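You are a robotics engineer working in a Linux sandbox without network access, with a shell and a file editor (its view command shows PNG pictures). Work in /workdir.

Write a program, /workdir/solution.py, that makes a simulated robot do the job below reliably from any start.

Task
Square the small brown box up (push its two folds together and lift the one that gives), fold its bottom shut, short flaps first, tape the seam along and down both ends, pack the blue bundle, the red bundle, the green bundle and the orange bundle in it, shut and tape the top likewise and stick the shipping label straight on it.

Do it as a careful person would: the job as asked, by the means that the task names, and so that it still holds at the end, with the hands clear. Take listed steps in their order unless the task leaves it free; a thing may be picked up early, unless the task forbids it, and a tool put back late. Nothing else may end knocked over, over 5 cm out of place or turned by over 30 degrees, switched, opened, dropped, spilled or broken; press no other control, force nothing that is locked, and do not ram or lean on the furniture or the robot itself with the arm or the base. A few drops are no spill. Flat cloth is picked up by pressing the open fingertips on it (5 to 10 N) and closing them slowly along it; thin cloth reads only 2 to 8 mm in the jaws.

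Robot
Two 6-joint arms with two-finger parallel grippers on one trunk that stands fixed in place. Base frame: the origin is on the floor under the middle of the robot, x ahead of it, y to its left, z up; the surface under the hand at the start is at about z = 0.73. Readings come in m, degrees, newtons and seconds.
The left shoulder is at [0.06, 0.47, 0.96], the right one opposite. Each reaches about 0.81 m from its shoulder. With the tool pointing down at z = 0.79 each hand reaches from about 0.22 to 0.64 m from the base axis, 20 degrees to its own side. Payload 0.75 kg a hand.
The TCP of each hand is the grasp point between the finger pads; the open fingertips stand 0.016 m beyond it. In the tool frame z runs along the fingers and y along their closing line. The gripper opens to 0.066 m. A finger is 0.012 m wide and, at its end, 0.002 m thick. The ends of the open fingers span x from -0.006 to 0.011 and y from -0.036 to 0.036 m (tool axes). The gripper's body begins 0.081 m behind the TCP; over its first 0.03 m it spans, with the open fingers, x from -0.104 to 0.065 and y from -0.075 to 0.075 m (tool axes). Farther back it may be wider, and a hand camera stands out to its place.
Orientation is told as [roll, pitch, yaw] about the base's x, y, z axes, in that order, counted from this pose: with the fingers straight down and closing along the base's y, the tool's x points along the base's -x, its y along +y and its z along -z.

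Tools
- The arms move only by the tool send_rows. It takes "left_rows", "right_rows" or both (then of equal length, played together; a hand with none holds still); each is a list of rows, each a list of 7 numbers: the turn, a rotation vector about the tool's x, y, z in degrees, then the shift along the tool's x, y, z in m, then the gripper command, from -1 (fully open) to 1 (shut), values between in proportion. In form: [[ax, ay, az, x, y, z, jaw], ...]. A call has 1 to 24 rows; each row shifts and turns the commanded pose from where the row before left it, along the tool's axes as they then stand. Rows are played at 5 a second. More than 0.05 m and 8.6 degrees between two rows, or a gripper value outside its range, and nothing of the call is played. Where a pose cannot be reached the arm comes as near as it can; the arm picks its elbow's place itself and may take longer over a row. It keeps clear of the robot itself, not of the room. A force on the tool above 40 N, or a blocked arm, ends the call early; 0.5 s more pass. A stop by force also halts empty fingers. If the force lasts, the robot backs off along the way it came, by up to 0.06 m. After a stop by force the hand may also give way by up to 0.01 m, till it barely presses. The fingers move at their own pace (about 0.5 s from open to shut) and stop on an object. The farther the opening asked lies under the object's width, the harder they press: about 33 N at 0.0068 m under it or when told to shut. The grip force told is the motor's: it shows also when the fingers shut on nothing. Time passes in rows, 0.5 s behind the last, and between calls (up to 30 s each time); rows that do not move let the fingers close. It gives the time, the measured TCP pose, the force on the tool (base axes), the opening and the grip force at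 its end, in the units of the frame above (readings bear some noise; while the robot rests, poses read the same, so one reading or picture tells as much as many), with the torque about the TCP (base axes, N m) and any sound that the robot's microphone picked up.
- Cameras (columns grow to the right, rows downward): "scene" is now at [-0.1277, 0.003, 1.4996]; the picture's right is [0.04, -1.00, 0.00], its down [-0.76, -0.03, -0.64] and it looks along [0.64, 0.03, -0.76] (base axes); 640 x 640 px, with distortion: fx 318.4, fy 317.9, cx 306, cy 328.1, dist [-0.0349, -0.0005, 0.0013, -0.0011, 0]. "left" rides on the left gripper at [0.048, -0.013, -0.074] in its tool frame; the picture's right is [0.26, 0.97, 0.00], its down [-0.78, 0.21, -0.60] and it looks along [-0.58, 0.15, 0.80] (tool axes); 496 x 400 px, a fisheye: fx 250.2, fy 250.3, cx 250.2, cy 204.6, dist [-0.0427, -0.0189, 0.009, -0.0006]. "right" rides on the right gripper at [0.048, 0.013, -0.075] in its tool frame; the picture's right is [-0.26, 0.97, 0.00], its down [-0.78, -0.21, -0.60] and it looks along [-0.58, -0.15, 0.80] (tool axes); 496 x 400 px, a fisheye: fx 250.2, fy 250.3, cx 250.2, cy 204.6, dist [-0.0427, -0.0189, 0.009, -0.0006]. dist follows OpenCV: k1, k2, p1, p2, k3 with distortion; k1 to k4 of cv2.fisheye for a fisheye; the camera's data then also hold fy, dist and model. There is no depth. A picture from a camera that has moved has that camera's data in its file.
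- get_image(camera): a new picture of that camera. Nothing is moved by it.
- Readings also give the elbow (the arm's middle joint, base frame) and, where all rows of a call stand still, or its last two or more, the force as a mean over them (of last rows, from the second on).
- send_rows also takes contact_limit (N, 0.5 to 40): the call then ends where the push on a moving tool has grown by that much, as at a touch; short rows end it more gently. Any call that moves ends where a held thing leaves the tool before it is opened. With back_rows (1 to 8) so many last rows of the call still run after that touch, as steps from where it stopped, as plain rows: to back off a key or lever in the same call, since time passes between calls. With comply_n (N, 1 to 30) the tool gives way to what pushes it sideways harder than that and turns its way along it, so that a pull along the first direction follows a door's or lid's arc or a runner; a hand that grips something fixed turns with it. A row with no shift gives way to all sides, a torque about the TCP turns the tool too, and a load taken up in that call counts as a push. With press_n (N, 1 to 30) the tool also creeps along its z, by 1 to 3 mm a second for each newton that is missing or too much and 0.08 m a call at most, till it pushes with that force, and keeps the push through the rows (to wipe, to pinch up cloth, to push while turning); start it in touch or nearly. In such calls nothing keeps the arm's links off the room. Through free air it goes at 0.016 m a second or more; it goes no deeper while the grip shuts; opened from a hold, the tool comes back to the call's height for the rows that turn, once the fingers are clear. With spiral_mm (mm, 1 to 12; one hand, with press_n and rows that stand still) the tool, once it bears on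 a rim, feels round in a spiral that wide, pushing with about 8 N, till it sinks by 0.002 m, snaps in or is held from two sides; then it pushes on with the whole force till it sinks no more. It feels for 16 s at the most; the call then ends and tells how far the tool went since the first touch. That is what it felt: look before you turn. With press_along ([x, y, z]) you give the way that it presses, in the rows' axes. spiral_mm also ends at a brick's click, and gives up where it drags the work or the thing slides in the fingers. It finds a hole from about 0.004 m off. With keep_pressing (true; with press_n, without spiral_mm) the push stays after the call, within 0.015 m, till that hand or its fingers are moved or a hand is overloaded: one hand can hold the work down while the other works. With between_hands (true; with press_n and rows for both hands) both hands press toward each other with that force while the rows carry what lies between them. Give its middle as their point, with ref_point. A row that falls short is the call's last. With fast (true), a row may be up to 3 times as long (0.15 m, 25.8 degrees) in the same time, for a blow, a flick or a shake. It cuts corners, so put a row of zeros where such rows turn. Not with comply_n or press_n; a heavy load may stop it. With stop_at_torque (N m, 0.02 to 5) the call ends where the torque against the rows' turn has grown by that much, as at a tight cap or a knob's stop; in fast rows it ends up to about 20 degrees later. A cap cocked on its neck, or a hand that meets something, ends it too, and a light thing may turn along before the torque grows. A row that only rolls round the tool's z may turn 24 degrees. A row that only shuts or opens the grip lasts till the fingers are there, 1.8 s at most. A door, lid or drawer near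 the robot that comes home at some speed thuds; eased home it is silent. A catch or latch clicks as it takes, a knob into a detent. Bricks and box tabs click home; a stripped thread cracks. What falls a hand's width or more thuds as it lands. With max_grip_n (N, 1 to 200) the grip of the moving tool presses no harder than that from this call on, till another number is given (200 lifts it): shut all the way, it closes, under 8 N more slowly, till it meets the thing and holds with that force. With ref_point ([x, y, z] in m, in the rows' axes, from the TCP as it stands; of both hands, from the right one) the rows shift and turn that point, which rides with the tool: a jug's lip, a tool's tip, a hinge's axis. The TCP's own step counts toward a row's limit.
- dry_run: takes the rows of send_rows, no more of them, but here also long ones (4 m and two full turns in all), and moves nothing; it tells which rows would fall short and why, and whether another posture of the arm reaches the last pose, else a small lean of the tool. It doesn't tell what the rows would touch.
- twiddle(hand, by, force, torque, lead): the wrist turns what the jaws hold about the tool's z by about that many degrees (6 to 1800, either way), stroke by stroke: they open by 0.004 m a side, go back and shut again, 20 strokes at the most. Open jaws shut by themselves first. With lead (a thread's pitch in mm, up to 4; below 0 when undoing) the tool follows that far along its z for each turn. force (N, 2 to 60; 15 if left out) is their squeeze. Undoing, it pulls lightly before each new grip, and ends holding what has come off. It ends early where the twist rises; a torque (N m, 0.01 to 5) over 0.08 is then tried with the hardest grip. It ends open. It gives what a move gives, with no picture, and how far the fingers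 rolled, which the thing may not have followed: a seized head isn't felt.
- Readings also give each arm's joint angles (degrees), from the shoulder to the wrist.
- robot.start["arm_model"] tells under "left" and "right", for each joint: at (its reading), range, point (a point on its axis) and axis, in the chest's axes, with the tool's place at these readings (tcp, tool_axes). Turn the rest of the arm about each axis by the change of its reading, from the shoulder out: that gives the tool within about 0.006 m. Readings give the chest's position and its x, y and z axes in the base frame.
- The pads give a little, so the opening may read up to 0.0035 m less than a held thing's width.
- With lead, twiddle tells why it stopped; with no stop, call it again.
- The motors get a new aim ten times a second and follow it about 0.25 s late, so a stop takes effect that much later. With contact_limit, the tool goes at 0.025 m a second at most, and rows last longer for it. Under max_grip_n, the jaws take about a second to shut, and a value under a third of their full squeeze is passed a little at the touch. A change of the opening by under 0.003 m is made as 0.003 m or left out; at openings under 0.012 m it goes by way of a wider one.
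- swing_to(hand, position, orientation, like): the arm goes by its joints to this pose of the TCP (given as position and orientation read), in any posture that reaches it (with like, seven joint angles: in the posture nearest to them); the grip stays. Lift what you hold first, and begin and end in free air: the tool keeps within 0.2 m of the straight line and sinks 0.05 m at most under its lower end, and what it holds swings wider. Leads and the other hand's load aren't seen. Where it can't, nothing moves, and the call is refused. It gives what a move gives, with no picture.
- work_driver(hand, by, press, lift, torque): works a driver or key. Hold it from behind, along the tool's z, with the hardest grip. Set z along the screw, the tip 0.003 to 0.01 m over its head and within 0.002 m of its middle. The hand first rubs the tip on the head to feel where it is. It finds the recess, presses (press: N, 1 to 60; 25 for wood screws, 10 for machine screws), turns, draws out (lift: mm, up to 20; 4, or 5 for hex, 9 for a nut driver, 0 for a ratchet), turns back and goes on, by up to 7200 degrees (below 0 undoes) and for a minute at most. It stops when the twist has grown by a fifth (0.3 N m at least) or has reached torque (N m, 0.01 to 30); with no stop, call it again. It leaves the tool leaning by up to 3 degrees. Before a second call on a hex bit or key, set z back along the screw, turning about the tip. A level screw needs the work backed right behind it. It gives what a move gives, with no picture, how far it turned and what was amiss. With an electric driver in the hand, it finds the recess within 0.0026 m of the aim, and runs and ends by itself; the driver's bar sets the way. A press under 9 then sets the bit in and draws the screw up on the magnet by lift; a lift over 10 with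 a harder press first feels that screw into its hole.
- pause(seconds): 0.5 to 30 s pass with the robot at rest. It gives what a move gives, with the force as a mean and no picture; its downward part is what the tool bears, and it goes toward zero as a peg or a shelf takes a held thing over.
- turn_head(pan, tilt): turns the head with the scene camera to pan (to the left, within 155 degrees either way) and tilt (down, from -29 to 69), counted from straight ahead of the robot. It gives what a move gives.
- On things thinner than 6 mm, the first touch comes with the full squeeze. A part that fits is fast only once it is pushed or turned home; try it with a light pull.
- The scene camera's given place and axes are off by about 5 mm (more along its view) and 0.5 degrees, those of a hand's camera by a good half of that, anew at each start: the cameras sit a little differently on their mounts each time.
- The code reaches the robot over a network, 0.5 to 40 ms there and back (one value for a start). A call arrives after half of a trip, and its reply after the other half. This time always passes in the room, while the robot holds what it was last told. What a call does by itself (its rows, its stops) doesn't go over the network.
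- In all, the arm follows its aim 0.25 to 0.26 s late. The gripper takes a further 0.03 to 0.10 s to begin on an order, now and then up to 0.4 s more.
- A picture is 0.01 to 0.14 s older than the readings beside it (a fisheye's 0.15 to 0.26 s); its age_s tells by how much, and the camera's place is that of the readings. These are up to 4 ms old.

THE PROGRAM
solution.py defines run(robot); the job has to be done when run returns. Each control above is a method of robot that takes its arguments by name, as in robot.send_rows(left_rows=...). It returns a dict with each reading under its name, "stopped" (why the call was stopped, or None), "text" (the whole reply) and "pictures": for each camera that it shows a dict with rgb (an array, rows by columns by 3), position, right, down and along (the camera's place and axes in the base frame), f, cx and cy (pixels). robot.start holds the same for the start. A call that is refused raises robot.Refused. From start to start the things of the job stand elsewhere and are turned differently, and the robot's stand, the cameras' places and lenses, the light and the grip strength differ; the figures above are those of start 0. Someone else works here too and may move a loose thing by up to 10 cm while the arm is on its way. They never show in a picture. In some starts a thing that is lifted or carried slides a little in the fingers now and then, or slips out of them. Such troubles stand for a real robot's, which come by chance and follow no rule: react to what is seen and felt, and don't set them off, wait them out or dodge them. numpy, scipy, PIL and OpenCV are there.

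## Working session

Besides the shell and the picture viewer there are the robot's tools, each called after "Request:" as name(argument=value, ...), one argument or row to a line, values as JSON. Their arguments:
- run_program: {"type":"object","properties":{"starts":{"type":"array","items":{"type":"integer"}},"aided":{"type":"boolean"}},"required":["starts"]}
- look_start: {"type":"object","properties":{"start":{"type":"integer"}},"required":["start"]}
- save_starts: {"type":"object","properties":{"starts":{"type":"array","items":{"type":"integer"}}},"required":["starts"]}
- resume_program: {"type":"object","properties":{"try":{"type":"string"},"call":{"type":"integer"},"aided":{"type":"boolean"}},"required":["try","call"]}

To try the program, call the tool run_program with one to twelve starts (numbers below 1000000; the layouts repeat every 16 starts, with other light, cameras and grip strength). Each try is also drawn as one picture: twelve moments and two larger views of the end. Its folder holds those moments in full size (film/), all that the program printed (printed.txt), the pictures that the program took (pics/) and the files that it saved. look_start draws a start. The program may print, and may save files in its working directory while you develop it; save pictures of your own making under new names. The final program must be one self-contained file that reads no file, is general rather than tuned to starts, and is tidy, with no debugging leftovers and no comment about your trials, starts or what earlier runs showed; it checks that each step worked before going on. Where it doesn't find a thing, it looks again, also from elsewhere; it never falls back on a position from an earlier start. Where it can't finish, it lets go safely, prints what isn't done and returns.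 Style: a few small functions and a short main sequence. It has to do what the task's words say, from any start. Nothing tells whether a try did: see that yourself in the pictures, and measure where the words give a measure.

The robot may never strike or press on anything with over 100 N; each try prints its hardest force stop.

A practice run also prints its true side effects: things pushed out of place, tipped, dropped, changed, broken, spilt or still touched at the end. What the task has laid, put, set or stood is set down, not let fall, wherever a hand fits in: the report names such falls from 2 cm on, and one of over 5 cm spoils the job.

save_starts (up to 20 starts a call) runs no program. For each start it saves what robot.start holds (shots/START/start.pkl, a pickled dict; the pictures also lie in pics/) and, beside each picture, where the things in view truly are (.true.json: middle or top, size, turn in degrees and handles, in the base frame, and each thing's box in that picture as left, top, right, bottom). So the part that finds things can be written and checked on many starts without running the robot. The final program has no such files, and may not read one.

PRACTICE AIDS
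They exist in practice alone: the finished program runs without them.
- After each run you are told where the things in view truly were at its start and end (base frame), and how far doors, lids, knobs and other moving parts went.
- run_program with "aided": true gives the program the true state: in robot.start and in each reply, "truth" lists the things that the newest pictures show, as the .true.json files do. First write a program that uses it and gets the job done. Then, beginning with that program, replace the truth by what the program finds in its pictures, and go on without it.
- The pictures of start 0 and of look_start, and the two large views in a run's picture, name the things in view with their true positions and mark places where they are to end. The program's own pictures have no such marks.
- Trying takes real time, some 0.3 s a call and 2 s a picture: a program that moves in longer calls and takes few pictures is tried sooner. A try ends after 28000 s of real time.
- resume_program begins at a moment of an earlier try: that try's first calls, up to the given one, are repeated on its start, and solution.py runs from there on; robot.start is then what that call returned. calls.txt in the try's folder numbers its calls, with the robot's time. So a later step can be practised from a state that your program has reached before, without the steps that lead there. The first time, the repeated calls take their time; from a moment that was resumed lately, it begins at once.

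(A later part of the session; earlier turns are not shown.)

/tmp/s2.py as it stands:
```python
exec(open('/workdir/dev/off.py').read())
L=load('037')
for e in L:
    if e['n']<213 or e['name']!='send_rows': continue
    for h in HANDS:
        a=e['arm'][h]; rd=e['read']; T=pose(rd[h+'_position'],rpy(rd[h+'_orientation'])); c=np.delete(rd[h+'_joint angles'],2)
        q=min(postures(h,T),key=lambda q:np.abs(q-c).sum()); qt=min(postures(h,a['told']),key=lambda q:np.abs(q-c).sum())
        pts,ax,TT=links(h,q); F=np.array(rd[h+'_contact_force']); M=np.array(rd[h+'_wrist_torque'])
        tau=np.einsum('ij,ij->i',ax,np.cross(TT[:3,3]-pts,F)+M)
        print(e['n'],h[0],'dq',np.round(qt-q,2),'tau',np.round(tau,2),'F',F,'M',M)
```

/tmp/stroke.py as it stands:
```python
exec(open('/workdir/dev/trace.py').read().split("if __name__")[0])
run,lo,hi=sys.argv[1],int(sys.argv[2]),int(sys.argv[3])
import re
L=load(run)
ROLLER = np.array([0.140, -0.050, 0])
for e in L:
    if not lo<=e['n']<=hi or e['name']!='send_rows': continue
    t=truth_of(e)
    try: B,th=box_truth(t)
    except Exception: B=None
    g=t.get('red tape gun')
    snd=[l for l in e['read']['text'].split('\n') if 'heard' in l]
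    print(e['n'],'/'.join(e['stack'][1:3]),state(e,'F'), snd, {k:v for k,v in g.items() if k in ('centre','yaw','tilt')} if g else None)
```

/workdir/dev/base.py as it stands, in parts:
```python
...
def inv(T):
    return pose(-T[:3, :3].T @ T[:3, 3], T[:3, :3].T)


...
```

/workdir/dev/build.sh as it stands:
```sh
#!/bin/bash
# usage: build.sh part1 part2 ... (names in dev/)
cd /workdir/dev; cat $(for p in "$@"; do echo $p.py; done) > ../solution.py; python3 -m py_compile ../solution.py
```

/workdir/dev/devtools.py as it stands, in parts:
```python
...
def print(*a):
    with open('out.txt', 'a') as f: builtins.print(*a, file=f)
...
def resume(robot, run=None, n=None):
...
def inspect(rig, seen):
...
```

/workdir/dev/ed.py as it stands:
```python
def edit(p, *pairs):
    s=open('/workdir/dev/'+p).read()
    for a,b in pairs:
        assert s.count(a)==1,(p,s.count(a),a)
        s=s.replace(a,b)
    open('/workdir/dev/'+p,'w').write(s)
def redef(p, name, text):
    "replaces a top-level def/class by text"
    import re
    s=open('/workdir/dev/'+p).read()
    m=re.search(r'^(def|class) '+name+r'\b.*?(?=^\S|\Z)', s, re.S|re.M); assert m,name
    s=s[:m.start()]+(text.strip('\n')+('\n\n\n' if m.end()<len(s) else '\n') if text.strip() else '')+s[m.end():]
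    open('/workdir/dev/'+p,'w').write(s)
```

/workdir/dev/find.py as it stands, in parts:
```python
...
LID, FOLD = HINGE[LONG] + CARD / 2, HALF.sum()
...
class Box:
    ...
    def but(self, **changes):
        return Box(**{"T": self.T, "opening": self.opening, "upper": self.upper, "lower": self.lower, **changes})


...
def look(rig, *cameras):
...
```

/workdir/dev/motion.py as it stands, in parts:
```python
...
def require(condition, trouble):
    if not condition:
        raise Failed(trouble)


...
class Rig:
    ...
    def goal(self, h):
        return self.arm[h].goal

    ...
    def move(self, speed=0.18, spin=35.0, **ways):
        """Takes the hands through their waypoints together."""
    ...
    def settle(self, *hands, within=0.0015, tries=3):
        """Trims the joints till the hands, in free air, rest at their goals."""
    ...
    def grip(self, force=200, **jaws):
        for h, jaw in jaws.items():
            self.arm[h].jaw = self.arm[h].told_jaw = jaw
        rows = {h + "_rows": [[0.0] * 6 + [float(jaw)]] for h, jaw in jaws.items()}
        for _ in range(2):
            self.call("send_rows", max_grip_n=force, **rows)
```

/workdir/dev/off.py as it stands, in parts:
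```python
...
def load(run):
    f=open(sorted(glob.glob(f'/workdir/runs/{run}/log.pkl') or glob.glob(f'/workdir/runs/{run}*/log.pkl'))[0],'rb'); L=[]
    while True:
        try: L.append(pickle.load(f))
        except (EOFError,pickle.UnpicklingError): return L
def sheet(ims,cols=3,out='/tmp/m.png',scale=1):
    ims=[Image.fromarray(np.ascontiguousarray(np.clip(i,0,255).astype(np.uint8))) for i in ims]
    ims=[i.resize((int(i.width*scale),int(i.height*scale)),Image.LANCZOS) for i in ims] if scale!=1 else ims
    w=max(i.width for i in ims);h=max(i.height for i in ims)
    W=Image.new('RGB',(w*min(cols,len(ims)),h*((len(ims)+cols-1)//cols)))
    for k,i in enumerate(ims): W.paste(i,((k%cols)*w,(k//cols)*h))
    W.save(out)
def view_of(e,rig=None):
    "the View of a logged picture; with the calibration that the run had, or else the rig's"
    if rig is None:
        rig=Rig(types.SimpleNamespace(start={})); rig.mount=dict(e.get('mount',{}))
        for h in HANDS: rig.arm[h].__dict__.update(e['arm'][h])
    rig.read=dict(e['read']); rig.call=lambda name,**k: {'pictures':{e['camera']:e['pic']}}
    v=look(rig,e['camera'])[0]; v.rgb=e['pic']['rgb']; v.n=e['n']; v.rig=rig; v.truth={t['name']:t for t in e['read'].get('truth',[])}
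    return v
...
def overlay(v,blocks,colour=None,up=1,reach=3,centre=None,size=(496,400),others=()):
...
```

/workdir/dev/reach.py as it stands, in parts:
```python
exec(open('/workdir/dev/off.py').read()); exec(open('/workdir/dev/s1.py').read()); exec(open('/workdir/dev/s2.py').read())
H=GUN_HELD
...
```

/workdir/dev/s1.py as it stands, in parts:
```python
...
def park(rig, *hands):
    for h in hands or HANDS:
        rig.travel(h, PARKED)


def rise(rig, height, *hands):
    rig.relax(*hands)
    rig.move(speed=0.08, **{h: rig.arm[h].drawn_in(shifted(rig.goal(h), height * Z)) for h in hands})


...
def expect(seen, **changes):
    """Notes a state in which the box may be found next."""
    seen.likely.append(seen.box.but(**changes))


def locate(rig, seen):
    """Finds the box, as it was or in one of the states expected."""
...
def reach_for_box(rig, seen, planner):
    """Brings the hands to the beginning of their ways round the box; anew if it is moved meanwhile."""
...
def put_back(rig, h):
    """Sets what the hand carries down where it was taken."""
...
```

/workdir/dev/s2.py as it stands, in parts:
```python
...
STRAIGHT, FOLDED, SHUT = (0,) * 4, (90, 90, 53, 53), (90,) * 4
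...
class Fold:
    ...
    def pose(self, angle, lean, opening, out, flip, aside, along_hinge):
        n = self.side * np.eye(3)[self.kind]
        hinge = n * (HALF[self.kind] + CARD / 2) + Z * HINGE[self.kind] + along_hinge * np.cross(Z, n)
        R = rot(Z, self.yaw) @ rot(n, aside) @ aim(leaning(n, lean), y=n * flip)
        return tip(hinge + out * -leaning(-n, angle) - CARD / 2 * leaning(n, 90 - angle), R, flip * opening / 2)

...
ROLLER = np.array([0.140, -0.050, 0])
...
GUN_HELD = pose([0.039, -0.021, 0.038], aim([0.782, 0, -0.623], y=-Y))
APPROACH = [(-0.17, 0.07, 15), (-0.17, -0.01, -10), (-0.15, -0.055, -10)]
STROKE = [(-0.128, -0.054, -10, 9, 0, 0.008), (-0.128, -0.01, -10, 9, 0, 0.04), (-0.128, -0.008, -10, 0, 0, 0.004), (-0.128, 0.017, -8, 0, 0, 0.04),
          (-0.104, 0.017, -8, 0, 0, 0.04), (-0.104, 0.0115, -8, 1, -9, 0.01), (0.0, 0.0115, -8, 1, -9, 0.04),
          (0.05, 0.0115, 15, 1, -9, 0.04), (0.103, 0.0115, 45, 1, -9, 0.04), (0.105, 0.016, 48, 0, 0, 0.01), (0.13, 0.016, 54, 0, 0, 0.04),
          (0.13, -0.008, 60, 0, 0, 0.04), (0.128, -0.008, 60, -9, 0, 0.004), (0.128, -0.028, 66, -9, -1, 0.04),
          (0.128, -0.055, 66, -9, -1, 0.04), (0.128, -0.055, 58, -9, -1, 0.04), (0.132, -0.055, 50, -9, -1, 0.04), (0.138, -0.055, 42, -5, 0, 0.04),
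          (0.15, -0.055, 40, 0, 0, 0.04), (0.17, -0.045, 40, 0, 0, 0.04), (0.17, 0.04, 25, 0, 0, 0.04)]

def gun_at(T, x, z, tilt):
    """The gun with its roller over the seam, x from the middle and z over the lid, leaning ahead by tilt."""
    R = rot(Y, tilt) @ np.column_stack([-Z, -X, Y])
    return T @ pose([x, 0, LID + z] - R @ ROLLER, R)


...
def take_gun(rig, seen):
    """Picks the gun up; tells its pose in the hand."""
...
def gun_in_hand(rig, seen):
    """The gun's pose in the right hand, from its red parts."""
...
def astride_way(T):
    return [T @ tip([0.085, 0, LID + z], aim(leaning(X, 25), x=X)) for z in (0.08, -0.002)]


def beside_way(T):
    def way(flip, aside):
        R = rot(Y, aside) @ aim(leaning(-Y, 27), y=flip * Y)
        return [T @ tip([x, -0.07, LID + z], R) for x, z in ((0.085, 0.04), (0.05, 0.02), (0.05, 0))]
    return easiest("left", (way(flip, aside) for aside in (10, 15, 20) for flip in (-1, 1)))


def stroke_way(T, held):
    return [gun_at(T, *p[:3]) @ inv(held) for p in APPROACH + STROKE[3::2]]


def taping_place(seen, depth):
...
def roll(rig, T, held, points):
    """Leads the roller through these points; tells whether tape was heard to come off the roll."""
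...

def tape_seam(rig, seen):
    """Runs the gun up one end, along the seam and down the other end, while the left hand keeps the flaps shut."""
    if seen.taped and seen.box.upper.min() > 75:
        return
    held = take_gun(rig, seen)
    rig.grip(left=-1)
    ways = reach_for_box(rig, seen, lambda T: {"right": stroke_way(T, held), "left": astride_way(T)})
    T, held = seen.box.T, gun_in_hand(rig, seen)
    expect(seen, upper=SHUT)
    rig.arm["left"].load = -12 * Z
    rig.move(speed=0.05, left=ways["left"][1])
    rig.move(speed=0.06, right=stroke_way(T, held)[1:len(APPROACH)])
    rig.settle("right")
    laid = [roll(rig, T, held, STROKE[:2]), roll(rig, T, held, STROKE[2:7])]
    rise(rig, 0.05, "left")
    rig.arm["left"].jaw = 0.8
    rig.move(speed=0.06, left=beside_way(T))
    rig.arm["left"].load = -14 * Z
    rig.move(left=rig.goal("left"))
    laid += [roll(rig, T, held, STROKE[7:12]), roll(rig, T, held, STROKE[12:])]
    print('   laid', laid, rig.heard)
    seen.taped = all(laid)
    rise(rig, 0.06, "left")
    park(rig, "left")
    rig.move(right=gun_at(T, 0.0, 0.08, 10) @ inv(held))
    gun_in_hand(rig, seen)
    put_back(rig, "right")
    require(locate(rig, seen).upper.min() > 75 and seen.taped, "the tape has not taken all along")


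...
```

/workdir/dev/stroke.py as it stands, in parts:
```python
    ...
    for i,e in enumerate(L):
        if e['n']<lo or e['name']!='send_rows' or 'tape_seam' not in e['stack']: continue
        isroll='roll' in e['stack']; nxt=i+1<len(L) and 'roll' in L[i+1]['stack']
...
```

```bash
cd /workdir; cat runs/079_start20/out.txt; python3 - <<'E'
exec(open('/workdir/dev/off.py').read())
L=[e for e in load('079_start20') if 'pic' in e]
ims=[overlay(view_of(e),[],**(dict(up=4,centre=(.38,-.07,.82)) if e['camera']=='scene' else {})) for e in L]
sheet(ims,3,scale=1)
E
```

```text
RESUMED 948
```

View /tmp/m.png

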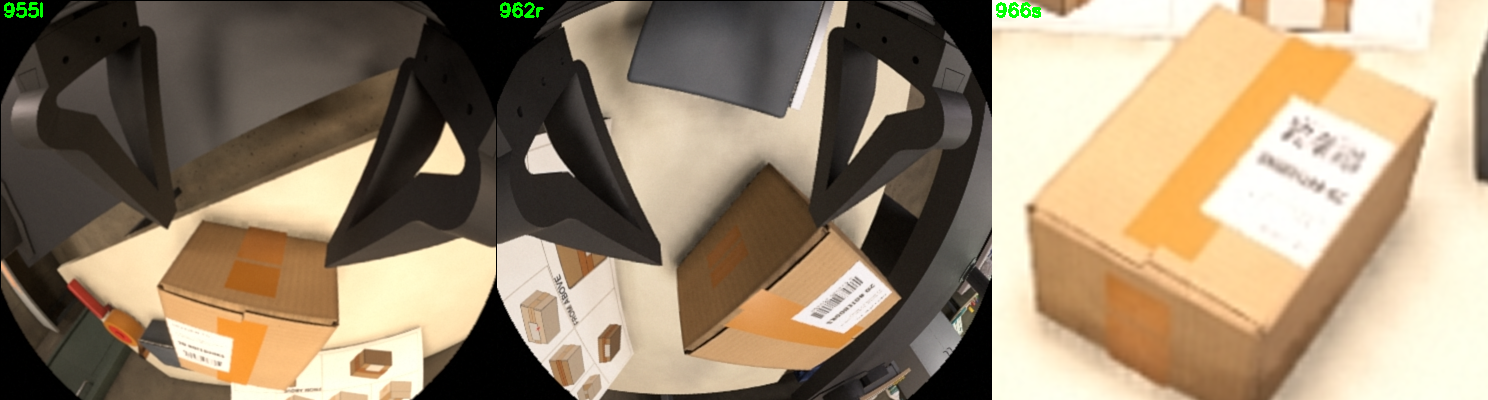

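```bash
cd /workdir
cat > dev/t2.py <<'E'
@guarded
def run(robot):
    rig, seen = resume(robot, "078", 312)
    T, held = seen.box.T, gun_in_hand(rig, seen)
    rig.arm["left"].load = -12 * Z
    rig.move(speed=0.05, left=astride_way(T)[1])
    rig.move(speed=0.06, right=gun_at(T, -0.1, 0.03, -8) @ inv(held))
    rig.settle("right")
    def seg(a, b):
        roll(rig, T, held, [(a, 0.02, -8, 0, 0, 0.04), (a, 0.0115, -8, 0, -10, 0.01)]); s1 = rig.heard
        roll(rig, T, held, [(b, 0.0115, -8, 1, -10, 0.02)]); s2 = rig.heard
        roll(rig, T, held, [(b, 0.02, -8, 0, 0, 0.01)])
        print('seg', a, b, rig.n, s1, '|', s2, '|', rig.heard)
        look(rig, "scene")
    seg(-0.1, -0.085); seg(-0.055, -0.045); seg(-0.005, 0.0)
    rise(rig, 0.05, "left"); park(rig, "left")
    seg(0.05, 0.055)
    seg(0.09, 0.095)
    rig.move(right=gun_at(T, -0.17, 0.07, 15) @ inv(held))
    print(rig.heard); look(rig, "scene")
E
dev/build.sh base motion vision find s1 s2 main devtools t2
```

```text
(no output)
```

Request:
resume_program(
  try="078_start20",
  call=312,
  aided=true,
)

```text
start 20: the program ran to its end; ended at 428 s after 45 calls; force stops 0; side effects: ship gun is still touched; picture: runs/080_start20/film.png
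truly, at the start (base frame, m): small brown box middle [0.422, 0.032, 0.732], turned -90.0 degrees; blue bundle middle [0.298, 0.221, 0.78], turned -96.0 degrees; small brown box inside top [0.368, 0.032, 0.816], turned -90.0 degrees; red bundle middle [0.424, 0.239, 0.78], turned 94.0 degrees; green bundle middle [0.554, 0.274, 0.78], turned 75.0 degrees; orange bundle middle [0.662, 0.271, 0.78], turned 96.0 degrees; shipping label middle [0.48, -0.323, 0.805], turned -99.0 degrees; small brown box back bottom flap middle [0.319, -0.133, 0.741], turned to 0.0 degrees (shut 90.0, open 0.0); small brown box back wall middle [0.422, -0.133, 0.741], turned to 178.0 degrees (shut 90.0, open 0.0); small brown box front bottom flap middle [0.32, 0.032, 0.732], turned to 0.0 degrees (shut 90.0, open 0.0); small brown box left bottom flap middle [0.324, 0.06, 0.739], turned to 0.0 degrees (shut 90.0, open 0.0); small brown box left wall middle [0.422, 0.06, 0.739], turned to 2.0 degrees (shut 90.0, open 0.0); small brown box back top flap middle [0.525, -0.133, 0.741], turned to 0.0 degrees (shut 90.0, open 0.0); small brown box front top flap middle [0.525, 0.032, 0.732], turned to 0.0 degrees (shut 90.0, open 0.0); small brown box left top flap middle [0.521, 0.059, 0.739], turned to 0.0 degrees (shut 90.0, open 0.0); label feeder middle [0.506, -0.328, 0.767], turned -99.0 degrees
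truly, at the end (base frame, m): small brown box middle [0.327, -0.17, 0.874], turned -33.0 degrees; blue bundle middle [0.282, 0.256, 0.78], turned -97.0 degrees; small brown box inside top [0.372, -0.099, 0.929], turned -33.0 degrees; red bundle middle [0.443, 0.337, 0.78], turned 94.0 degrees; green bundle middle [0.554, 0.274, 0.78], turned 75.0 degrees; orange bundle middle [0.662, 0.271, 0.78], turned 96.0 degrees; shipping label middle [0.48, -0.323, 0.805], turned -99.0 degrees; red tape gun middle [0.53, -0.204, 1.157], turned -34.0 degrees; small brown box right bottom flap middle [0.435, -0.137, 0.929], turned to 91.9 degrees (shut 90.0, open 0.0); small brown box back bottom flap middle [0.4, -0.066, 0.934], turned to 90.3 degrees (shut 90.0, open 0.0); small brown box front bottom flap middle [0.35, -0.134, 0.934], turned to 90.3 degrees (shut 90.0, open 0.0); small brown box right wall middle [0.469, -0.16, 0.874], turned to 87.7 degrees (shut 90.0, open 0.0); small brown box left bottom flap middle [0.315, -0.064, 0.93], turned to 91.5 degrees (shut 90.0, open 0.0); small brown box back wall middle [0.423, -0.031, 0.874], turned to 92.3 degrees (shut 90.0, open 0.0); small brown box left wall middle [0.281, -0.04, 0.874], turned to 87.7 degrees (shut 90.0, open 0.0); small brown box right top flap middle [0.469, -0.161, 0.775], turned to 0.0 degrees (shut 90.0, open 0.0)
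truly, parts that move: small brown box back bottom flap turns from 90 (shut) to 0 (open) degrees: 0 at the start, 0 to 90.4 on the way, 90.3 at the end; small brown box back wall turns from 90 (shut) to 0 (open) degrees: 178 at the start, 45 to 178 on the way, 92.3 at the end; small brown box front bottom flap turns from 90 (shut) to 0 (open) degrees: 0 at the start, 0 to 90.4 on the way, 90.3 at the end; small brown box left bottom flap turns from 90 (shut) to 0 (open) degrees: 0 at the start, -2.1 to 150.2 on the way, 91.5 at the end; small brown box left wall turns from 90 (shut) to 0 (open) degrees: 2 at the start, 2 to 135 on the way, 87.7 at the end; small brown box back top flap turns from 90 (shut) to 0 (open) degrees: 0 at the start, -0.4 to 2.6 on the way, 0.5 at the end; small brown box front top flap turns from 90 (shut) to 0 (open) degrees: 0 at the start, 0 to 7 on the way, 1.1 at the end; small brown box left top flap turns from 90 (shut) to 0 (open) degrees: 0 at the start, 0 to 0 on the way, -0 at the end
```

```bash
cd /workdir; cat runs/080_start20/out.txt; sed -i "s/ or 'tape_seam' not in e\['stack'\]//" dev/stroke.py; python3 dev/stroke.py 080_start20 312 | cut -c1-80; python3 - <<'E'
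exec(open('/workdir/dev/off.py').read())
L=[e for e in load('080_start20') if 'pic' in e and e['camera']=='scene'][1:]
ims=[overlay(view_of(e),[],up=2.6,centre=(.38,-.09,.95),size=(330,330)) for e in L]
sheet(ims,3,scale=1)
E
```

```text
RESUMED 312
gun 315 [-5.9 -1.3 -1.8 -0.7 -1.4] 0.44
seg -0.1 -0.085 324 rip | rip | 
seg -0.055 -0.045 330 rip | rip | 
seg -0.005 0.0 336 rip |  | rip
seg 0.05 0.055 346 rip | rip | 
seg 0.09 0.095 352 rip | rip | 
   SOUND 355 move/_played/play heard: snap
snap
== 080_start20 320
320 roller[-100 2 28] t-7 l-1 lag[2 -1 1] F[ 3  4 -9] 
321 roller[-102 -0 19] t-7 l-1 lag[-0 -3 2] F[ -8 -12   2] 
322 roller[-102 2 12] t-7 l-0 lag[-1 0 3] F[ -6 -10   8]  rip
323 roller[-84 1 13] t-8 l-0 lag[-1 0 2] F[-7 -8  9]  rip
324 roller[-85 2 20] t-7 l-1 lag[0 -2 2] F[  7  10 -11] 
327 roller[-59 -0 21] t-7 l-1 lag[-2 -3 3] F[ -7 -12   2] 
328 roller[-55 2 12] t-8 l-1 lag[-1 -0 2] F[-4 -6  7]  rip
329 roller[-46 2 12] t-8 l-1 lag[-2 0 2] F[-5 -6  8]  rip
330 roller[-47 2 23] t-7 l-1 lag[-1 -0 5] F[  6  10 -11] 
333 roller[-5 -1 20] t-7 l-0 lag[1 -2 2] F[ -5 -12   2] 
334 roller[-3 2 12] t-8 l-1 lag[1 -0 2] F[-3 -7  8]  rip
335 roller[3 1 13] t-9 l-0 lag[-1 -0 2] F[-4 -6  7] 
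336 roller[2 -1 26] t-8 l0 lag[2 0 7] F[ 2  7 -9]  rip
343 roller[49 1 22] t-8 l-1 lag[0 -1 4] F[ -3 -10   1] 
344 roller[49 4 12] t-8 l-1 lag[-1 0 2] F[-3 -8  8]  rip
345 roller[59 2 12] t-9 l-0 lag[2 -0 1] F[-4 -7  6]  rip
346 roller[56 3 23] t-8 l-1 lag[1 -0 4] F[ 1  7 -9] 
349 roller[92 1 23] t-9 l-0 lag[-0 -1 4] F[ -2 -11   1] 
350 roller[93 5 13] t-9 l-1 lag[1 -0 1] F[-2 -7  7]  rip
351 roller[97 4 12] t-8 l-1 lag[1 -1 1] F[-2 -6  6]  rip
352 roller[97 4 24] t-8 l-1 lag[1 -1 5] F[ 1  3 -7] 
```

View /tmp/m.png

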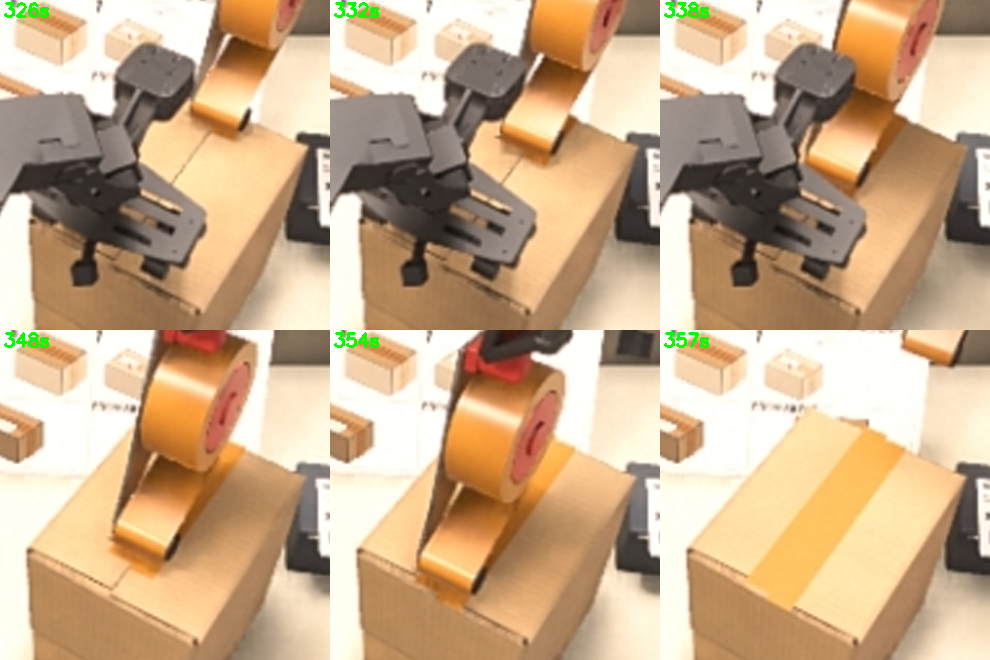

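```bash
cd /workdir
python3 - <<'E'
exec(open('/workdir/dev/ed.py').read())
s=open('/workdir/dev/s2.py').read()
a=s.index('APPROACH = ['); b=s.index('def gun_at')
s=s[:a]+'''STROKE = {  # the roller's x and z, the gun's tilt, the push along x and z, the speed
    "approach": [(-0.17, 0.07, 15, 0, 0, 0.06), (-0.17, -0.01, -10, 0, 0, 0.06), (-0.15, -0.05, -10, 0, 0, 0.06)],
    "first tail": [(-0.128, -0.05, -10, 8, 0, 0.008), (-0.128, -0.05, -10, 9, 0, 0.008), (-0.128, -0.032, -10, 9, 0, 0.03)],
    "first edge": [(-0.128, -0.007, -10, 9, 0, 0.03)],
    "first half": [(-0.128, -0.006, -10, 0, 0, 0.002), (-0.128, 0.022, -8, 0, 0, 0.04), (-0.1, 0.022, -8, 0, 0, 0.04),
                   (-0.1, 0.0115, -8, 0, -10, 0.01), (-0.1, 0.022, -8, 0, 0, 0.02), (-0.078, 0.022, -8, 0, 0, 0.04),
                   (-0.078, 0.0115, -8, 0, -10, 0.01), (0.0, 0.0115, -8, 1, -10, 0.04)],
    "second half": [(0.05, 0.0115, 15, 1, -10, 0.04), (0.1, 0.0115, 45, 1, -10, 0.04), (0.118, 0.01, 48, 1, -10, 0.02)],
    "second edge": [(0.122, 0.014, 50, 0, 0, 0.01), (0.138, 0.014, 56, 0, 0, 0.04), (0.134, -0.002, 64, 0, 0, 0.04),
                    (0.128, -0.002, 66, -8, 0, 0.005), (0.128, -0.012, 66, -9, -1, 0.03)],
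    "second tail": [(0.128, -0.032, 66, -9, -1, 0.03)],
    "cut": [(0.128, -0.032, 58, -9, -1, 0.04), (0.132, -0.032, 50, -9, -1, 0.04), (0.138, -0.032, 42, -6, 0, 0.04),
            (0.15, -0.035, 40, 0, 0, 0.02), (0.17, -0.035, 40, 0, 0, 0.04), (0.17, 0.05, 25, 0, 0, 0.06), (0.0, 0.08, 10, 0, 0, 0.15)]}


'''+s[b:]
open('/workdir/dev/s2.py','w').write(s)
redef('s2.py','stroke_way','''
def stroke_way(T, held):
    return [gun_at(T, *p[:3]) @ inv(held) for part in STROKE.values() for p in part[::2]]
''')
redef('s2.py','roll','''
def roll(rig, T, held, *parts):
    """Leads the roller through parts of the stroke, on a wall as much farther as the gun gives; tells what was heard in each."""
    sounds, give = [], 0.0
    for part in parts:
        rig.heard = ""
        for x, z, tilt, ahead, up, speed in STROKE[part]:
            give *= abs(ahead) > 5
            rig.arm["right"].load = T[:3, :3] @ [ahead, 0, up]
            rig.move(speed=speed, spin=20, right=gun_at(T, x + give, z, tilt) @ inv(held))
            miss = (rig.pose("right") - rig.goal("right"))[:3, 3]
            require(np.linalg.norm(miss) < 0.04, "the roller has caught")
            give = np.clip(give + 0.7 * miss @ T[:3, 0], -0.02, 0.02)
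        sounds.append(rig.heard)
    return sounds


def run_tape(rig, seen, held):
    """Runs the gun up one end, along the seam and down the other end, while the left hand keeps the flaps shut.

    Tells whether the tape was heard to come off the roll all the way without a break."""
    rig.grip(left=-1)
    ways = reach_for_box(rig, seen, lambda T: {"right": stroke_way(T, held), "left": astride_way(T)})
    T, held = seen.box.T, gun_in_hand(rig, seen)
    rig.arm["left"].load = -13 * Z
    rig.move(speed=0.05, left=ways["left"][1])
    roll(rig, T, held, "approach")
    rig.settle("right")
    sounds = roll(rig, T, held, "first tail", "first edge", "first half")
    rise(rig, 0.05, "left")
    rig.arm["left"].jaw = 0.8
    rig.move(speed=0.06, left=beside_way(T))
    rig.arm["left"].load = -15 * Z
    rig.move(left=rig.goal("left"))
    sounds += roll(rig, T, held, "second half", "second edge", "second tail", "cut")
    rise(rig, 0.06, "left")
    park(rig, "left")
    print('   laid', sounds)
    return all("rip" in sound for sound in sounds[:-2]) and "snap" not in "".join(sounds[1:-2])
''')
redef('s2.py','tape_seam','''
def tape_seam(rig, seen):
    if seen.taped and seen.box.upper.min() > 75:
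        return
    held = take_gun(rig, seen)
    expect(seen, upper=SHUT)
    seen.taped = run_tape(rig, seen, held) or run_tape(rig, seen, held)
    gun_in_hand(rig, seen)
    put_back(rig, "right")
    require(locate(rig, seen).upper.min() > 75 and seen.taped, "the tape has not taken all along")
''')
edit('s2.py',('''            (0.15, -0.035, 40, 0, 0, 0.02), (0.17, -0.035, 40, 0, 0, 0.04), (0.17, 0.05, 25, 0, 0, 0.06), (0.0, 0.08, 10, 0, 0, 0.15)]}''','''            (0.15, -0.035, 40, 0, 0, 0.02), (0.17, -0.035, 40, 0, 0, 0.04), (0.17, 0.06, 25, 0, 0, 0.06)]}'''),
('''    park(rig, "left")
    print('   laid', sounds)''','''    park(rig, "left")
    rig.move(right=gun_at(T, 0.0, 0.08, 10) @ inv(held))
    print('   laid', sounds)'''))
E
cat > dev/t2.py <<'E'
@guarded
def run(robot):
    rig, seen = resume(robot, "078", 312)
    held = gun_in_hand(rig, seen)
    print(run_tape(rig, seen, held))
    look(rig, "scene")
    seen.box = seen.box.but(upper=SHUT)
    print(run_tape(rig, seen, held))
    put_back(rig, "right"); park(rig)
    inspect(rig, seen); look(rig, "scene")
E
dev/build.sh base motion vision find s1 s2 main devtools t2; cat /tmp/r3.py
```

```text
__name__='x'
exec(open('/workdir/dev/layouts.py').read().split("if __name__")[0])
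exec(open('/workdir/dev/reach.py').read())
for s in range(16):
    l=things(s)['shipping label']; seen=SimpleNamespace(label=pose(l['centre'],rot(Z,l['yaw']+90)),table=(.29 if s in (10,12) else .24,.6))
    t=time.time(); B,T=taping_place(seen,TUBE),taping_place(seen,LID)
    ob,ot=place(*B[:2,3],heading(B)),place(*T[:2,3],heading(T))
    print(s,B[:2,3],round(heading(B)),{k:round(v) for k,v in ob.items() if k in 'up bs bl bg ba sl' and v<8},T[:2,3],round(heading(T)),{k:round(v) for k,v in ot.items() if k not in 'up bs bl bg ba sl' and v<8},round(time.time()-t,1))
```

Request:
resume_program(
  try="078_start20",
  call=312,
  aided=true,
)

```text
start 20: the program ran to its end; ended at 619 s after 167 calls; force stops 0; side effects: none; picture: runs/081_start20/film.png
truly, at the start (base frame, m): small brown box middle [0.422, 0.032, 0.732], turned -90.0 degrees; blue bundle middle [0.298, 0.221, 0.78], turned -96.0 degrees; small brown box inside top [0.368, 0.032, 0.816], turned -90.0 degrees; red bundle middle [0.424, 0.239, 0.78], turned 94.0 degrees; green bundle middle [0.554, 0.274, 0.78], turned 75.0 degrees; orange bundle middle [0.662, 0.271, 0.78], turned 96.0 degrees; shipping label middle [0.48, -0.323, 0.805], turned -99.0 degrees; small brown box back bottom flap middle [0.319, -0.133, 0.741], turned to 0.0 degrees (shut 90.0, open 0.0); small brown box back wall middle [0.422, -0.133, 0.741], turned to 178.0 degrees (shut 90.0, open 0.0); small brown box front bottom flap middle [0.32, 0.032, 0.732], turned to 0.0 degrees (shut 90.0, open 0.0); small brown box left bottom flap middle [0.324, 0.06, 0.739], turned to 0.0 degrees (shut 90.0, open 0.0); small brown box left wall middle [0.422, 0.06, 0.739], turned to 2.0 degrees (shut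 90.0, open 0.0); small brown box back top flap middle [0.525, -0.133, 0.741], turned to 0.0 degrees (shut 90.0, open 0.0); small brown box front top flap middle [0.525, 0.032, 0.732], turned to 0.0 degrees (shut 90.0, open 0.0); small brown box left top flap middle [0.521, 0.059, 0.739], turned to 0.0 degrees (shut 90.0, open 0.0); label feeder middle [0.506, -0.328, 0.767], turned -99.0 degrees
truly, at the end (base frame, m): small brown box middle [0.342, -0.17, 0.874], turned -28.0 degrees; blue bundle middle [0.282, 0.256, 0.78], turned -97.0 degrees; small brown box inside top [0.381, -0.095, 0.929], turned -28.0 degrees; red bundle middle [0.443, 0.337, 0.78], turned 94.0 degrees; green bundle middle [0.554, 0.274, 0.78], turned 75.0 degrees; orange bundle middle [0.662, 0.271, 0.78], turned 96.0 degrees; shipping label middle [0.48, -0.323, 0.805], turned -99.0 degrees; red tape gun middle [0.436, -0.517, 0.759], turned 11.0 degrees; label feeder middle [0.506, -0.328, 0.767], turned -99.0 degrees; small brown box front bottom flap middle [0.362, -0.132, 0.934], turned to 90.3 degrees (shut 90.0, open 0.0); small brown box right bottom flap middle [0.447, -0.128, 0.929], turned to 91.7 degrees (shut 90.0, open 0.0); small brown box right wall middle [0.483, -0.149, 0.874], turned to 87.7 degrees (shut 90.0, open 0.0); small brown box front top flap middle [0.342, -0.169, 0.771], turned to 1.3 degrees (shut 90.0, open 0.0); small brown box left bottom flap middle [0.322, -0.065, 0.93], turned to 91.4 degrees (shut 90.0, open 0.0); small brown box back bottom flap middle [0.407, -0.061, 0.934], turned to 90.3 degrees (shut 90.0, open 0.0); small brown box right top flap middle [0.483, -0.149, 0.775], turned to 0.0 degrees (shut 90.0, open 0.0)
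truly, parts that move: small brown box back bottom flap turns from 90 (shut) to 0 (open) degrees: 0 at the start, 0 to 90.3 on the way, 90.3 at the end; small brown box back wall turns from 90 (shut) to 0 (open) degrees: 178 at the start, 92.2 to 178 on the way, 92.3 at the end; small brown box front bottom flap turns from 90 (shut) to 0 (open) degrees: 0 at the start, 0 to 90.3 on the way, 90.3 at the end; small brown box left bottom flap turns from 90 (shut) to 0 (open) degrees: 0 at the start, 0 to 91.5 on the way, 91.4 at the end; small brown box left wall turns from 90 (shut) to 0 (open) degrees: 2 at the start, 2 to 87.8 on the way, 87.7 at the end; small brown box back top flap turns from 90 (shut) to 0 (open) degrees: 0 at the start, -0.2 to 1.1 on the way, 1.1 at the end; small brown box front top flap turns from 90 (shut) to 0 (open) degrees: 0 at the start, 0 to 6.5 on the way, 1.3 at the end; small brown box left top flap turns from 90 (shut) to 0 (open) degrees: 0 at the start, 0 to 0 on the way, -0 at the end
```

```bash
cd /workdir; cat runs/081_start20/out.txt; python3 dev/stroke.py 081_start20 312 | cut -c1-90; cat > dev/ends.py <<'E'
exec(open('/workdir/dev/off.py').read())
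import sys
ims=[]
for r in sys.argv[2:]:
  L=[e for e in load(r) if 'pic' in e]
  k=[i for i,e in enumerate(L) if 'inspect' in e['stack']]
  for i in k+([k[-1]+1] if k[-1]+1<len(L) else []):
    e=L[i]; ims.append(overlay(view_of(e),[],**(dict(up=3.4,centre=(.38,-.08,float(sys.argv[1]))) if e['camera']=='scene' else {})))
sheet(ims,3 if len(ims)<7 else 4,scale=.8 if len(ims)<7 else .65)
E
python3 dev/ends.py .9 081_start20
```

```text
RESUMED 312
gun 315 [-5.7 -1.7 -1.9 -0.2 -2.3] 0.46
gun 330 [-5.5 -1.5 -2.   0.2 -2.8] 0.54
   SOUND 361 run_tape/roll/move heard: snap, rip
   SOUND 364 run_tape/roll/move heard: snap
   laid ['rip', 'rip', 'ripriprip, rip', 'rip, riprip', 'snap, rip', '', 'snap']
False
   locate 395 [(0.84, 88, [90, 90, 89, 88])]
gun 407 [ 1.9  3.6 -0.8 -0.8 -3.1] 0.58
   SOUND 440 run_tape/roll/move heard: snap
   laid ['rip', 'rip', 'ripriprip, rip', 'ripriprip', 'rip', 'rip', 'snap']
True
== 081_start20 332
332 roller[-167 2 70] t14 l-1 lag[2 1 1] F[  5  10 -12] 
333 roller[-176 5 -11] t-9 l-1 lag[-4 3 2] F[ 10  10 -10] 
334 roller[-154 5 -53] t-9 l-2 lag[-2 1 -1] F[-10 -12  -1] 
336 roller[-148 2 -51] t-10 l-1 lag[0 -0 -1] F[-11 -12  -1] 
337 roller[-128 -4 -53] t-6 l-0 lag[11 -4 2] F[-13 -12   0]  rip
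338 roller[-127 -4 -55] t-3 l-1 lag[12 -5 3] F[-13  -9  -1] 
339 roller[-128 -0 -40] t-3 l-1 lag[6 -2 1] F[-7 -1 -9] 
340 roller[-128 0 -17] t-1 l-1 lag[9 -2 1] F[ -4   4 -10]  rip
341 roller[-128 -2 -14] t-3 l-1 lag[23 -3 2] F[  7  10 -10] 
342 roller[-127 5 -9] t-9 l-1 lag[4 1 2] F[ 2  3 -5] 
343 roller[-130 6 -9] t-9 l-1 lag[1 2 2] F[ 9 10 -9] 
344 roller[-129 7 16] t-7 l-2 lag[1 2 -2] F[  7  11 -13] 
345 roller[-101 6 18] t-7 l-2 lag[1 0 1] F[ -9 -12   2] 
346 roller[-91 8 13] t-10 l-2 lag[2 2 4] F[-5 -7 10]  rip
347 roller[-92 8 18] t-10 l-2 lag[1 2 -3] F[  5   8 -11] 
348 roller[-71 7 22] t-10 l-2 lag[1 1 1] F[ -7 -12   2] 
349 roller[-69 9 13] t-10 l-2 lag[2 3 3] F[-3 -5  5]  rip
350 roller[14 10 13] t-12 l-2 lag[2 3 1] F[-4 -8  9]  rip, rip
354 roller[52 9 13] t15 l-2 lag[3 3 4] F[-2  5  6]  rip, rip
355 roller[89 14 12] t50 l-3 lag[4 4 -8] F[-6  7  0]  rip
356 roller[105 14 13] t53 l-3 lag[2 4 -8] F[-8  7  1] 
357 roller[126 12 7] t48 l-3 lag[2 4 -1] F[-8  9 -8] 
358 roller[142 11 6] t54 l-2 lag[2 4 -2] F[-9 10 -7] 
359 roller[139 11 -11] t61 l-3 lag[2 3 -1] F[-2  0 -2] 
360 roller[127 11 -15] t61 l-3 lag[-9 0 0] F[ 4 -1 -1] 
361 roller[128 13 -39] t57 l-4 lag[-11 -1 -2] F[ 15 -11  -4]  snap, rip
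362 roller[128 16 -60] t56 l-5 lag[-6 1 -2] F[15 -7 -4] 
363 roller[128 19 -58] t48 l-6 lag[-6 1 -2] F[14 -8 -4] 
364 roller[131 21 -57] t39 l-6 lag[-9 0 -3] F[12 -9 -5]  snap
365 roller[133 18 -49] t32 l-6 lag[-11 -1 -1] F[ 10 -10  -4] 
366 roller[176 14 -50] t31 l-3 lag[2 4 0] F[-6  7 -6] 
367 roller[182 13 -46] t36 l-3 lag[2 4 -0] F[-7  8 -7] 
368 roller[174 12 49] t23 l-2 lag[2 4 0] F[ 0 -1 -9] 
== 081_start20 409
409 roller[-170 2 65] t15 l-2 lag[1 2 -2] F[  6  12 -15] 
410 roller[-172 -0 -14] t-10 l-1 lag[-2 3 -0] F[ 5  4 -5] 
411 roller[-151 -2 -54] t-10 l-1 lag[-2 1 -3] F[-13 -13   1] 
412 roller[-151 -3 -52] t-10 l-1 lag[-0 1 0] F[-13 -14   1] 
413 roller[-128 -11 -56] t-5 l-1 lag[15 -5 2] F[-14 -12   0] 
414 roller[-128 -12 -59] t-2 l-1 lag[15 -6 2] F[-11  -8  -3]  rip
415 roller[-127 -7 -44] t-1 l-1 lag[11 -4 -1] F[ -6   0 -10] 
416 roller[-129 -7 -18] t-0 l-1 lag[13 -3 2] F[  3  12 -11]  rip
417 roller[-128 -9 -16] t-3 l-1 lag[24 -5 1] F[  7  12 -10] 
418 roller[-127 -5 -12] t-8 l-1 lag[6 -2 1] F[ 5  6 -6] 
419 roller[-128 -2 -12] t-9 l-1 lag[2 0 1] F[ 11  11 -11] 
420 roller[-130 -2 16] t-6 l-1 lag[3 0 1] F[  9  13 -13] 
421 roller[-101 -8 13] t-7 l1 lag[3 -0 2] F[-11 -13   5] 
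422 roller[-87 -5 13] t-10 l-0 lag[5 1 7] F[-6 -8 12]  rip
423 roller[-94 -8 13] t-8 l0 lag[4 -0 -1] F[  7  11 -12] 
424 roller[-73 -8 13] t-8 l0 lag[3 -1 -1] F[ -9 -13   3] 
425 roller[-67 -4 12] t-10 l0 lag[5 3 7] F[1 3 3]  rip
426 roller[22 -5 12] t-13 l0 lag[4 1 2] F[-4 -7  9]  rip, rip
430 roller[51 0 13] t16 l-0 lag[6 4 7] F[ 0 -7 13] box[-0 -2 -0] rip
431 roller[80 6 14] t52 l-2 lag[4 2 -10] F[-6  7 -2] box[-0 -2 0] rip
432 roller[100 8 12] t54 l-3 lag[3 1 -10] F[-6  7 -1] box[-0 -2 0] rip
433 roller[120 2 8] t50 l-1 lag[3 -0 -1] F[-7  8 -8] box[-0 -2 0]
434 roller[138 2 6] t54 l-1 lag[2 1 -1] F[-8  8 -7] box[-0 -2 0]
435 roller[131 2 -8] t63 l-1 lag[1 -1 -1] F[-1  0 -2] box[-0 -2 0]
436 roller[126 3 -25] t59 l-2 lag[-10 -3 -1] F[ 4 -1 -2] box[-0 -2 0]
437 roller[126 2 -38] t58 l-2 lag[-5 -3 -1] F[15 -8 -4] box[-0 -2 0] rip
438 roller[129 12 -63] t56 l-5 lag[-6 -2 -1] F[8 0 0] box[-0 -2 0] rip
439 roller[131 21 -65] t46 l-7 lag[-10 -3 -1] F[12 -8 -5] box[-1 -2 0]
440 roller[134 23 -63] t38 l-7 lag[-8 -2 -3] F[11 -9 -4] box[-1 -2 0] snap
441 roller[137 23 -55] t31 l-7 lag[-11 -1 -2] F[ 8 -8 -3] box[-1 -2 0]
442 roller[177 17 -56] t31 l-4 lag[1 2 -1] F[-6  8 -7] box[-1 -2 0]
443 roller[197 13 -56] t31 l-4 lag[2 1 -1] F[-7  8 -7] box[-1 -2 0]
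444 roller[193 4 46] t18 l-1 lag[1 0 -1] F[ 0  1 -9] box[-1 -2 0]
```

View /tmp/m.png

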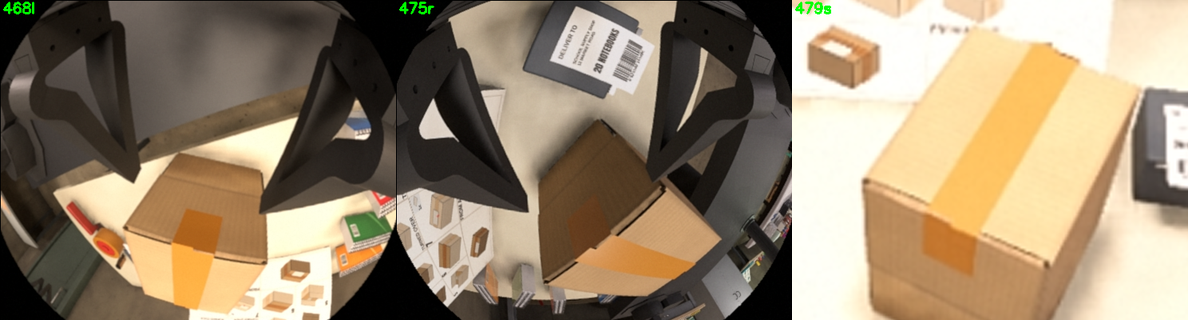

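```bash
cd /workdir; python3 - <<'E'
exec(open('/workdir/dev/ed.py').read())
s=open('/workdir/dev/s2.py').read()
a=s.index('STROKE = {'); b=s.index('def gun_at')
s=s[:a]+'''STROKE = {  # the roller's x and z, the gun's tilt, the push along x and z, the speed
    "approach": [(-0.17, 0.07, 15, 0, 0, 0.06), (-0.17, -0.01, -10, 0, 0, 0.06), (-0.15, -0.046, -10, 0, 0, 0.06)],
    "first tail": [(-0.128, -0.046, -10, 8, 0, 0.008), (-0.128, -0.04, -10, 9, 0, 0.008), (-0.128, -0.026, -10, 9, 0, 0.03)],
    "first edge": [(-0.128, -0.002, -10, 9, 0, 0.03)],
    "first half": [(-0.134, -0.002, -10, 0, 0, 0.008), (-0.134, 0.024, -5, 0, 0, 0.04), (-0.102, 0.024, 5, 0, 0, 0.04),
                   (-0.102, 0.0115, 5, 0, -10, 0.01), (-0.102, 0.024, 5, 0, 0, 0.02), (-0.08, 0.024, 5, 0, 0, 0.04),
                   (-0.08, 0.0115, 5, 0, -10, 0.01), (0.0, 0.0115, 5, 1, -10, 0.04)],
    "second half": [(0.05, 0.0115, 15, 1, -10, 0.04), (0.108, 0.0115, 15, 1, -10, 0.04)],
    "second edge": [(0.11, 0.02, 20, 0, 0, 0.01), (0.136, 0.018, 56, 0, 0, 0.04), (0.134, 0.0, 64, 0, 0, 0.04),
                    (0.128, 0.0, 66, -8, 0, 0.005), (0.128, -0.01, 66, -9, -1, 0.03)],
    "second tail": [(0.128, -0.028, 66, -9, -1, 0.03)],
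    "cut": [(0.128, -0.028, 58, -9, -1, 0.04), (0.132, -0.028, 50, -9, -1, 0.04), (0.138, -0.03, 42, -7, 0, 0.04)],
    "leave": [(0.15, -0.03, 44, 0, 0, 0.02), (0.17, -0.03, 40, 0, 0, 0.04), (0.17, 0.06, 25, 0, 0, 0.06)]}


'''+s[b:]
open('/workdir/dev/s2.py','w').write(s)
redef('s2.py','roll','''
def roll(rig, T, held, *parts):
    """Leads the roller through parts of the stroke, on a wall as much farther as the gun gives; tells what was heard in each."""
    sounds, give = [], np.zeros(3)
    for part in parts:
        rig.heard = ""
        for x, z, tilt, ahead, up, speed in STROKE[part]:
            give = give * (abs(ahead) > 5)
            rig.arm["right"].load = T[:3, :3] @ [ahead, 0, up]
            rig.move(speed=speed, spin=20, right=gun_at(T @ pose(give), x, z, tilt) @ inv(held))
            miss = (rig.pose("right") - rig.goal("right"))[:3, 3] @ T[:3, :3]
            require(np.linalg.norm(miss) < 0.04, "the roller has caught")
            give = np.clip(give + miss * [0.7, -0.7, 0], -0.016, 0.016)
            if part == "cut" and "snap" in rig.heard:
                break
        sounds.append(rig.heard)
    return sounds
''')
edit('s2.py',('"second tail", "cut")','"second tail", "cut", "leave")'),('sounds[:-2]) and "snap" not in "".join(sounds[1:-2])','sounds[:5]) and "snap" not in "".join(sounds[1:5])'),
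 ('T @ pose([x, 0, LID + z] - R @ ROLLER, R)','T @ pose([x, -0.004, LID + z] - R @ ROLLER, R)'))
E
cat dev/reach.py; python3 /tmp/r3.py
```

```text
exec(open('/workdir/dev/off.py').read()); exec(open('/workdir/dev/s1.py').read()); exec(open('/workdir/dev/s2.py').read())
H=GUN_HELD
def rm(h,way,clear=None,held=None):
    a=Arm(h)
    if held is not None: a.held=held
    if clear: a.clear=clear; way=[a.aloft(way[0])]+way
    return branch(h,way)[0]
def both(ways,clear): return min(rm(h,w,clear) for h,w in ways.items())
def place(x,y,az):
    B,T=resting(x,y,az,0,TUBE),resting(x,y,az,0,LID); out={}; gun=at(inv(GUN_GRIP),rim(GUN))
    L=Box(lying(.41,-.15)).T; f,s=stand_up_ways(L,B)
    out['up']=both({h:easiest(h,([L@pinch(h,52)@pose(-.06*Z)]+[b@pinch(h,52) for b in f]+[b@pinch(h,l) for b in s] for l in (-10,0,12,24))) for h in HANDS},.965)
    out['bs']=both({h:Fold(SHORT,-SIDE[h],OVER_FOLD,[(1,-14,-.012),(-1,14,.012)]).plan(h,B) for h in HANDS},1.046)
    out['bl']=both({'left':Fold(LONG,-1,LONG_FOLD,asides()).plan('left',B),'right':Fold(LONG,1,LONG_FOLD,asides()).plan('right',B)},1.046)
    out['bg']=rm('right',stroke_way(B,H),1.015,gun); out['ba']=min(rm('left',astride_way(B),1.015),rm('left',astride_way(B)[:1]+beside_way(B)))
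    out['sl']=both(squeeze_ways(lifted_way(B,resting(.4,-.01,90,0,TUBE),.004),sliding_hooks),.965)
    out['sh']=both(open_box_ways(resting(.36,.03,90,0,LID),T),.965)
    out['ts']=both({'left':Fold(SHORT,1,SHORT_FOLD,[(1,0,-.04)]).plan('left',T),'right':SPANNER.plan('right',T)},.965)
    out['tl']=both({'left':Fold(LONG,-1,LONG_FOLD,[(1,-15,.07)]).plan('left',T),'right':Fold(LONG,1,LONG_FOLD,asides(.05)).plan('right',T)},.965)
    out['tg']=rm('right',stroke_way(T,H),.965,gun); out['ta']=min(rm('left',astride_way(T),.965),rm('left',astride_way(T)[:1]+beside_way(T)))
    out['lb']=min(max(rm('right',laying_way(T,f),.965) for f in (1,-1)),rm('left',dab_way(T,.03,0,aim(leaning(X,25),x=X)),.965))
    return out
if __name__=='__main__':
    for az in (135,145,155):
        for x in (.34,.37,.40):
            row=[]
            for y in (-.11,-.08,-.05,-.02,.01):
                o=place(x,y,az); row.append(f"{y}:"+(','.join(f'{k}{v:.0f}' if v>-90 else k+'X' for k,v in o.items() if v<4) or 'ok'))
            print(az,x,' | '.join(row),flush=True)
0 [ 0.38 -0.09] 148 {} [ 0.38 -0.08] 145 {} 1.2
1 [ 0.38 -0.09] 148 {} [ 0.38 -0.08] 145 {} 1.1
2 [ 0.38 -0.09] 148 {} [ 0.38 -0.08] 145 {} 1.0
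3 [ 0.39 -0.07] 148 {'bs': 2} [ 0.38 -0.06] 148 {} 1.0
4 [ 0.38 -0.09] 148 {} [ 0.38 -0.08] 145 {} 1.0
5 [ 0.37 -0.09] 145 {} [ 0.38 -0.05] 148 {} 1.0
6 [ 0.38 -0.09] 148 {} [ 0.38 -0.07] 145 {} 1.0
7 [ 0.38 -0.09] 148 {} [ 0.38 -0.08] 145 {} 1.0
8 [ 0.38 -0.09] 148 {} [ 0.38 -0.08] 145 {} 1.0
9 [ 0.38 -0.09] 148 {} [ 0.38 -0.08] 145 {} 1.0
10 [ 0.4  -0.09] 145 {} [ 0.4  -0.08] 142 {} 1.2
11 [ 0.38 -0.08] 148 {} [ 0.37 -0.03] 151 {} 1.1
12 [ 0.4  -0.09] 145 {} [ 0.4  -0.08] 142 {} 1.2
13 [ 0.38 -0.09] 148 {} [ 0.38 -0.08] 145 {} 1.2
14 [ 0.38 -0.09] 148 {} [ 0.38 -0.08] 145 {} 1.3
15 [ 0.38 -0.09] 148 {} [ 0.38 -0.08] 145 {} 1.3
```

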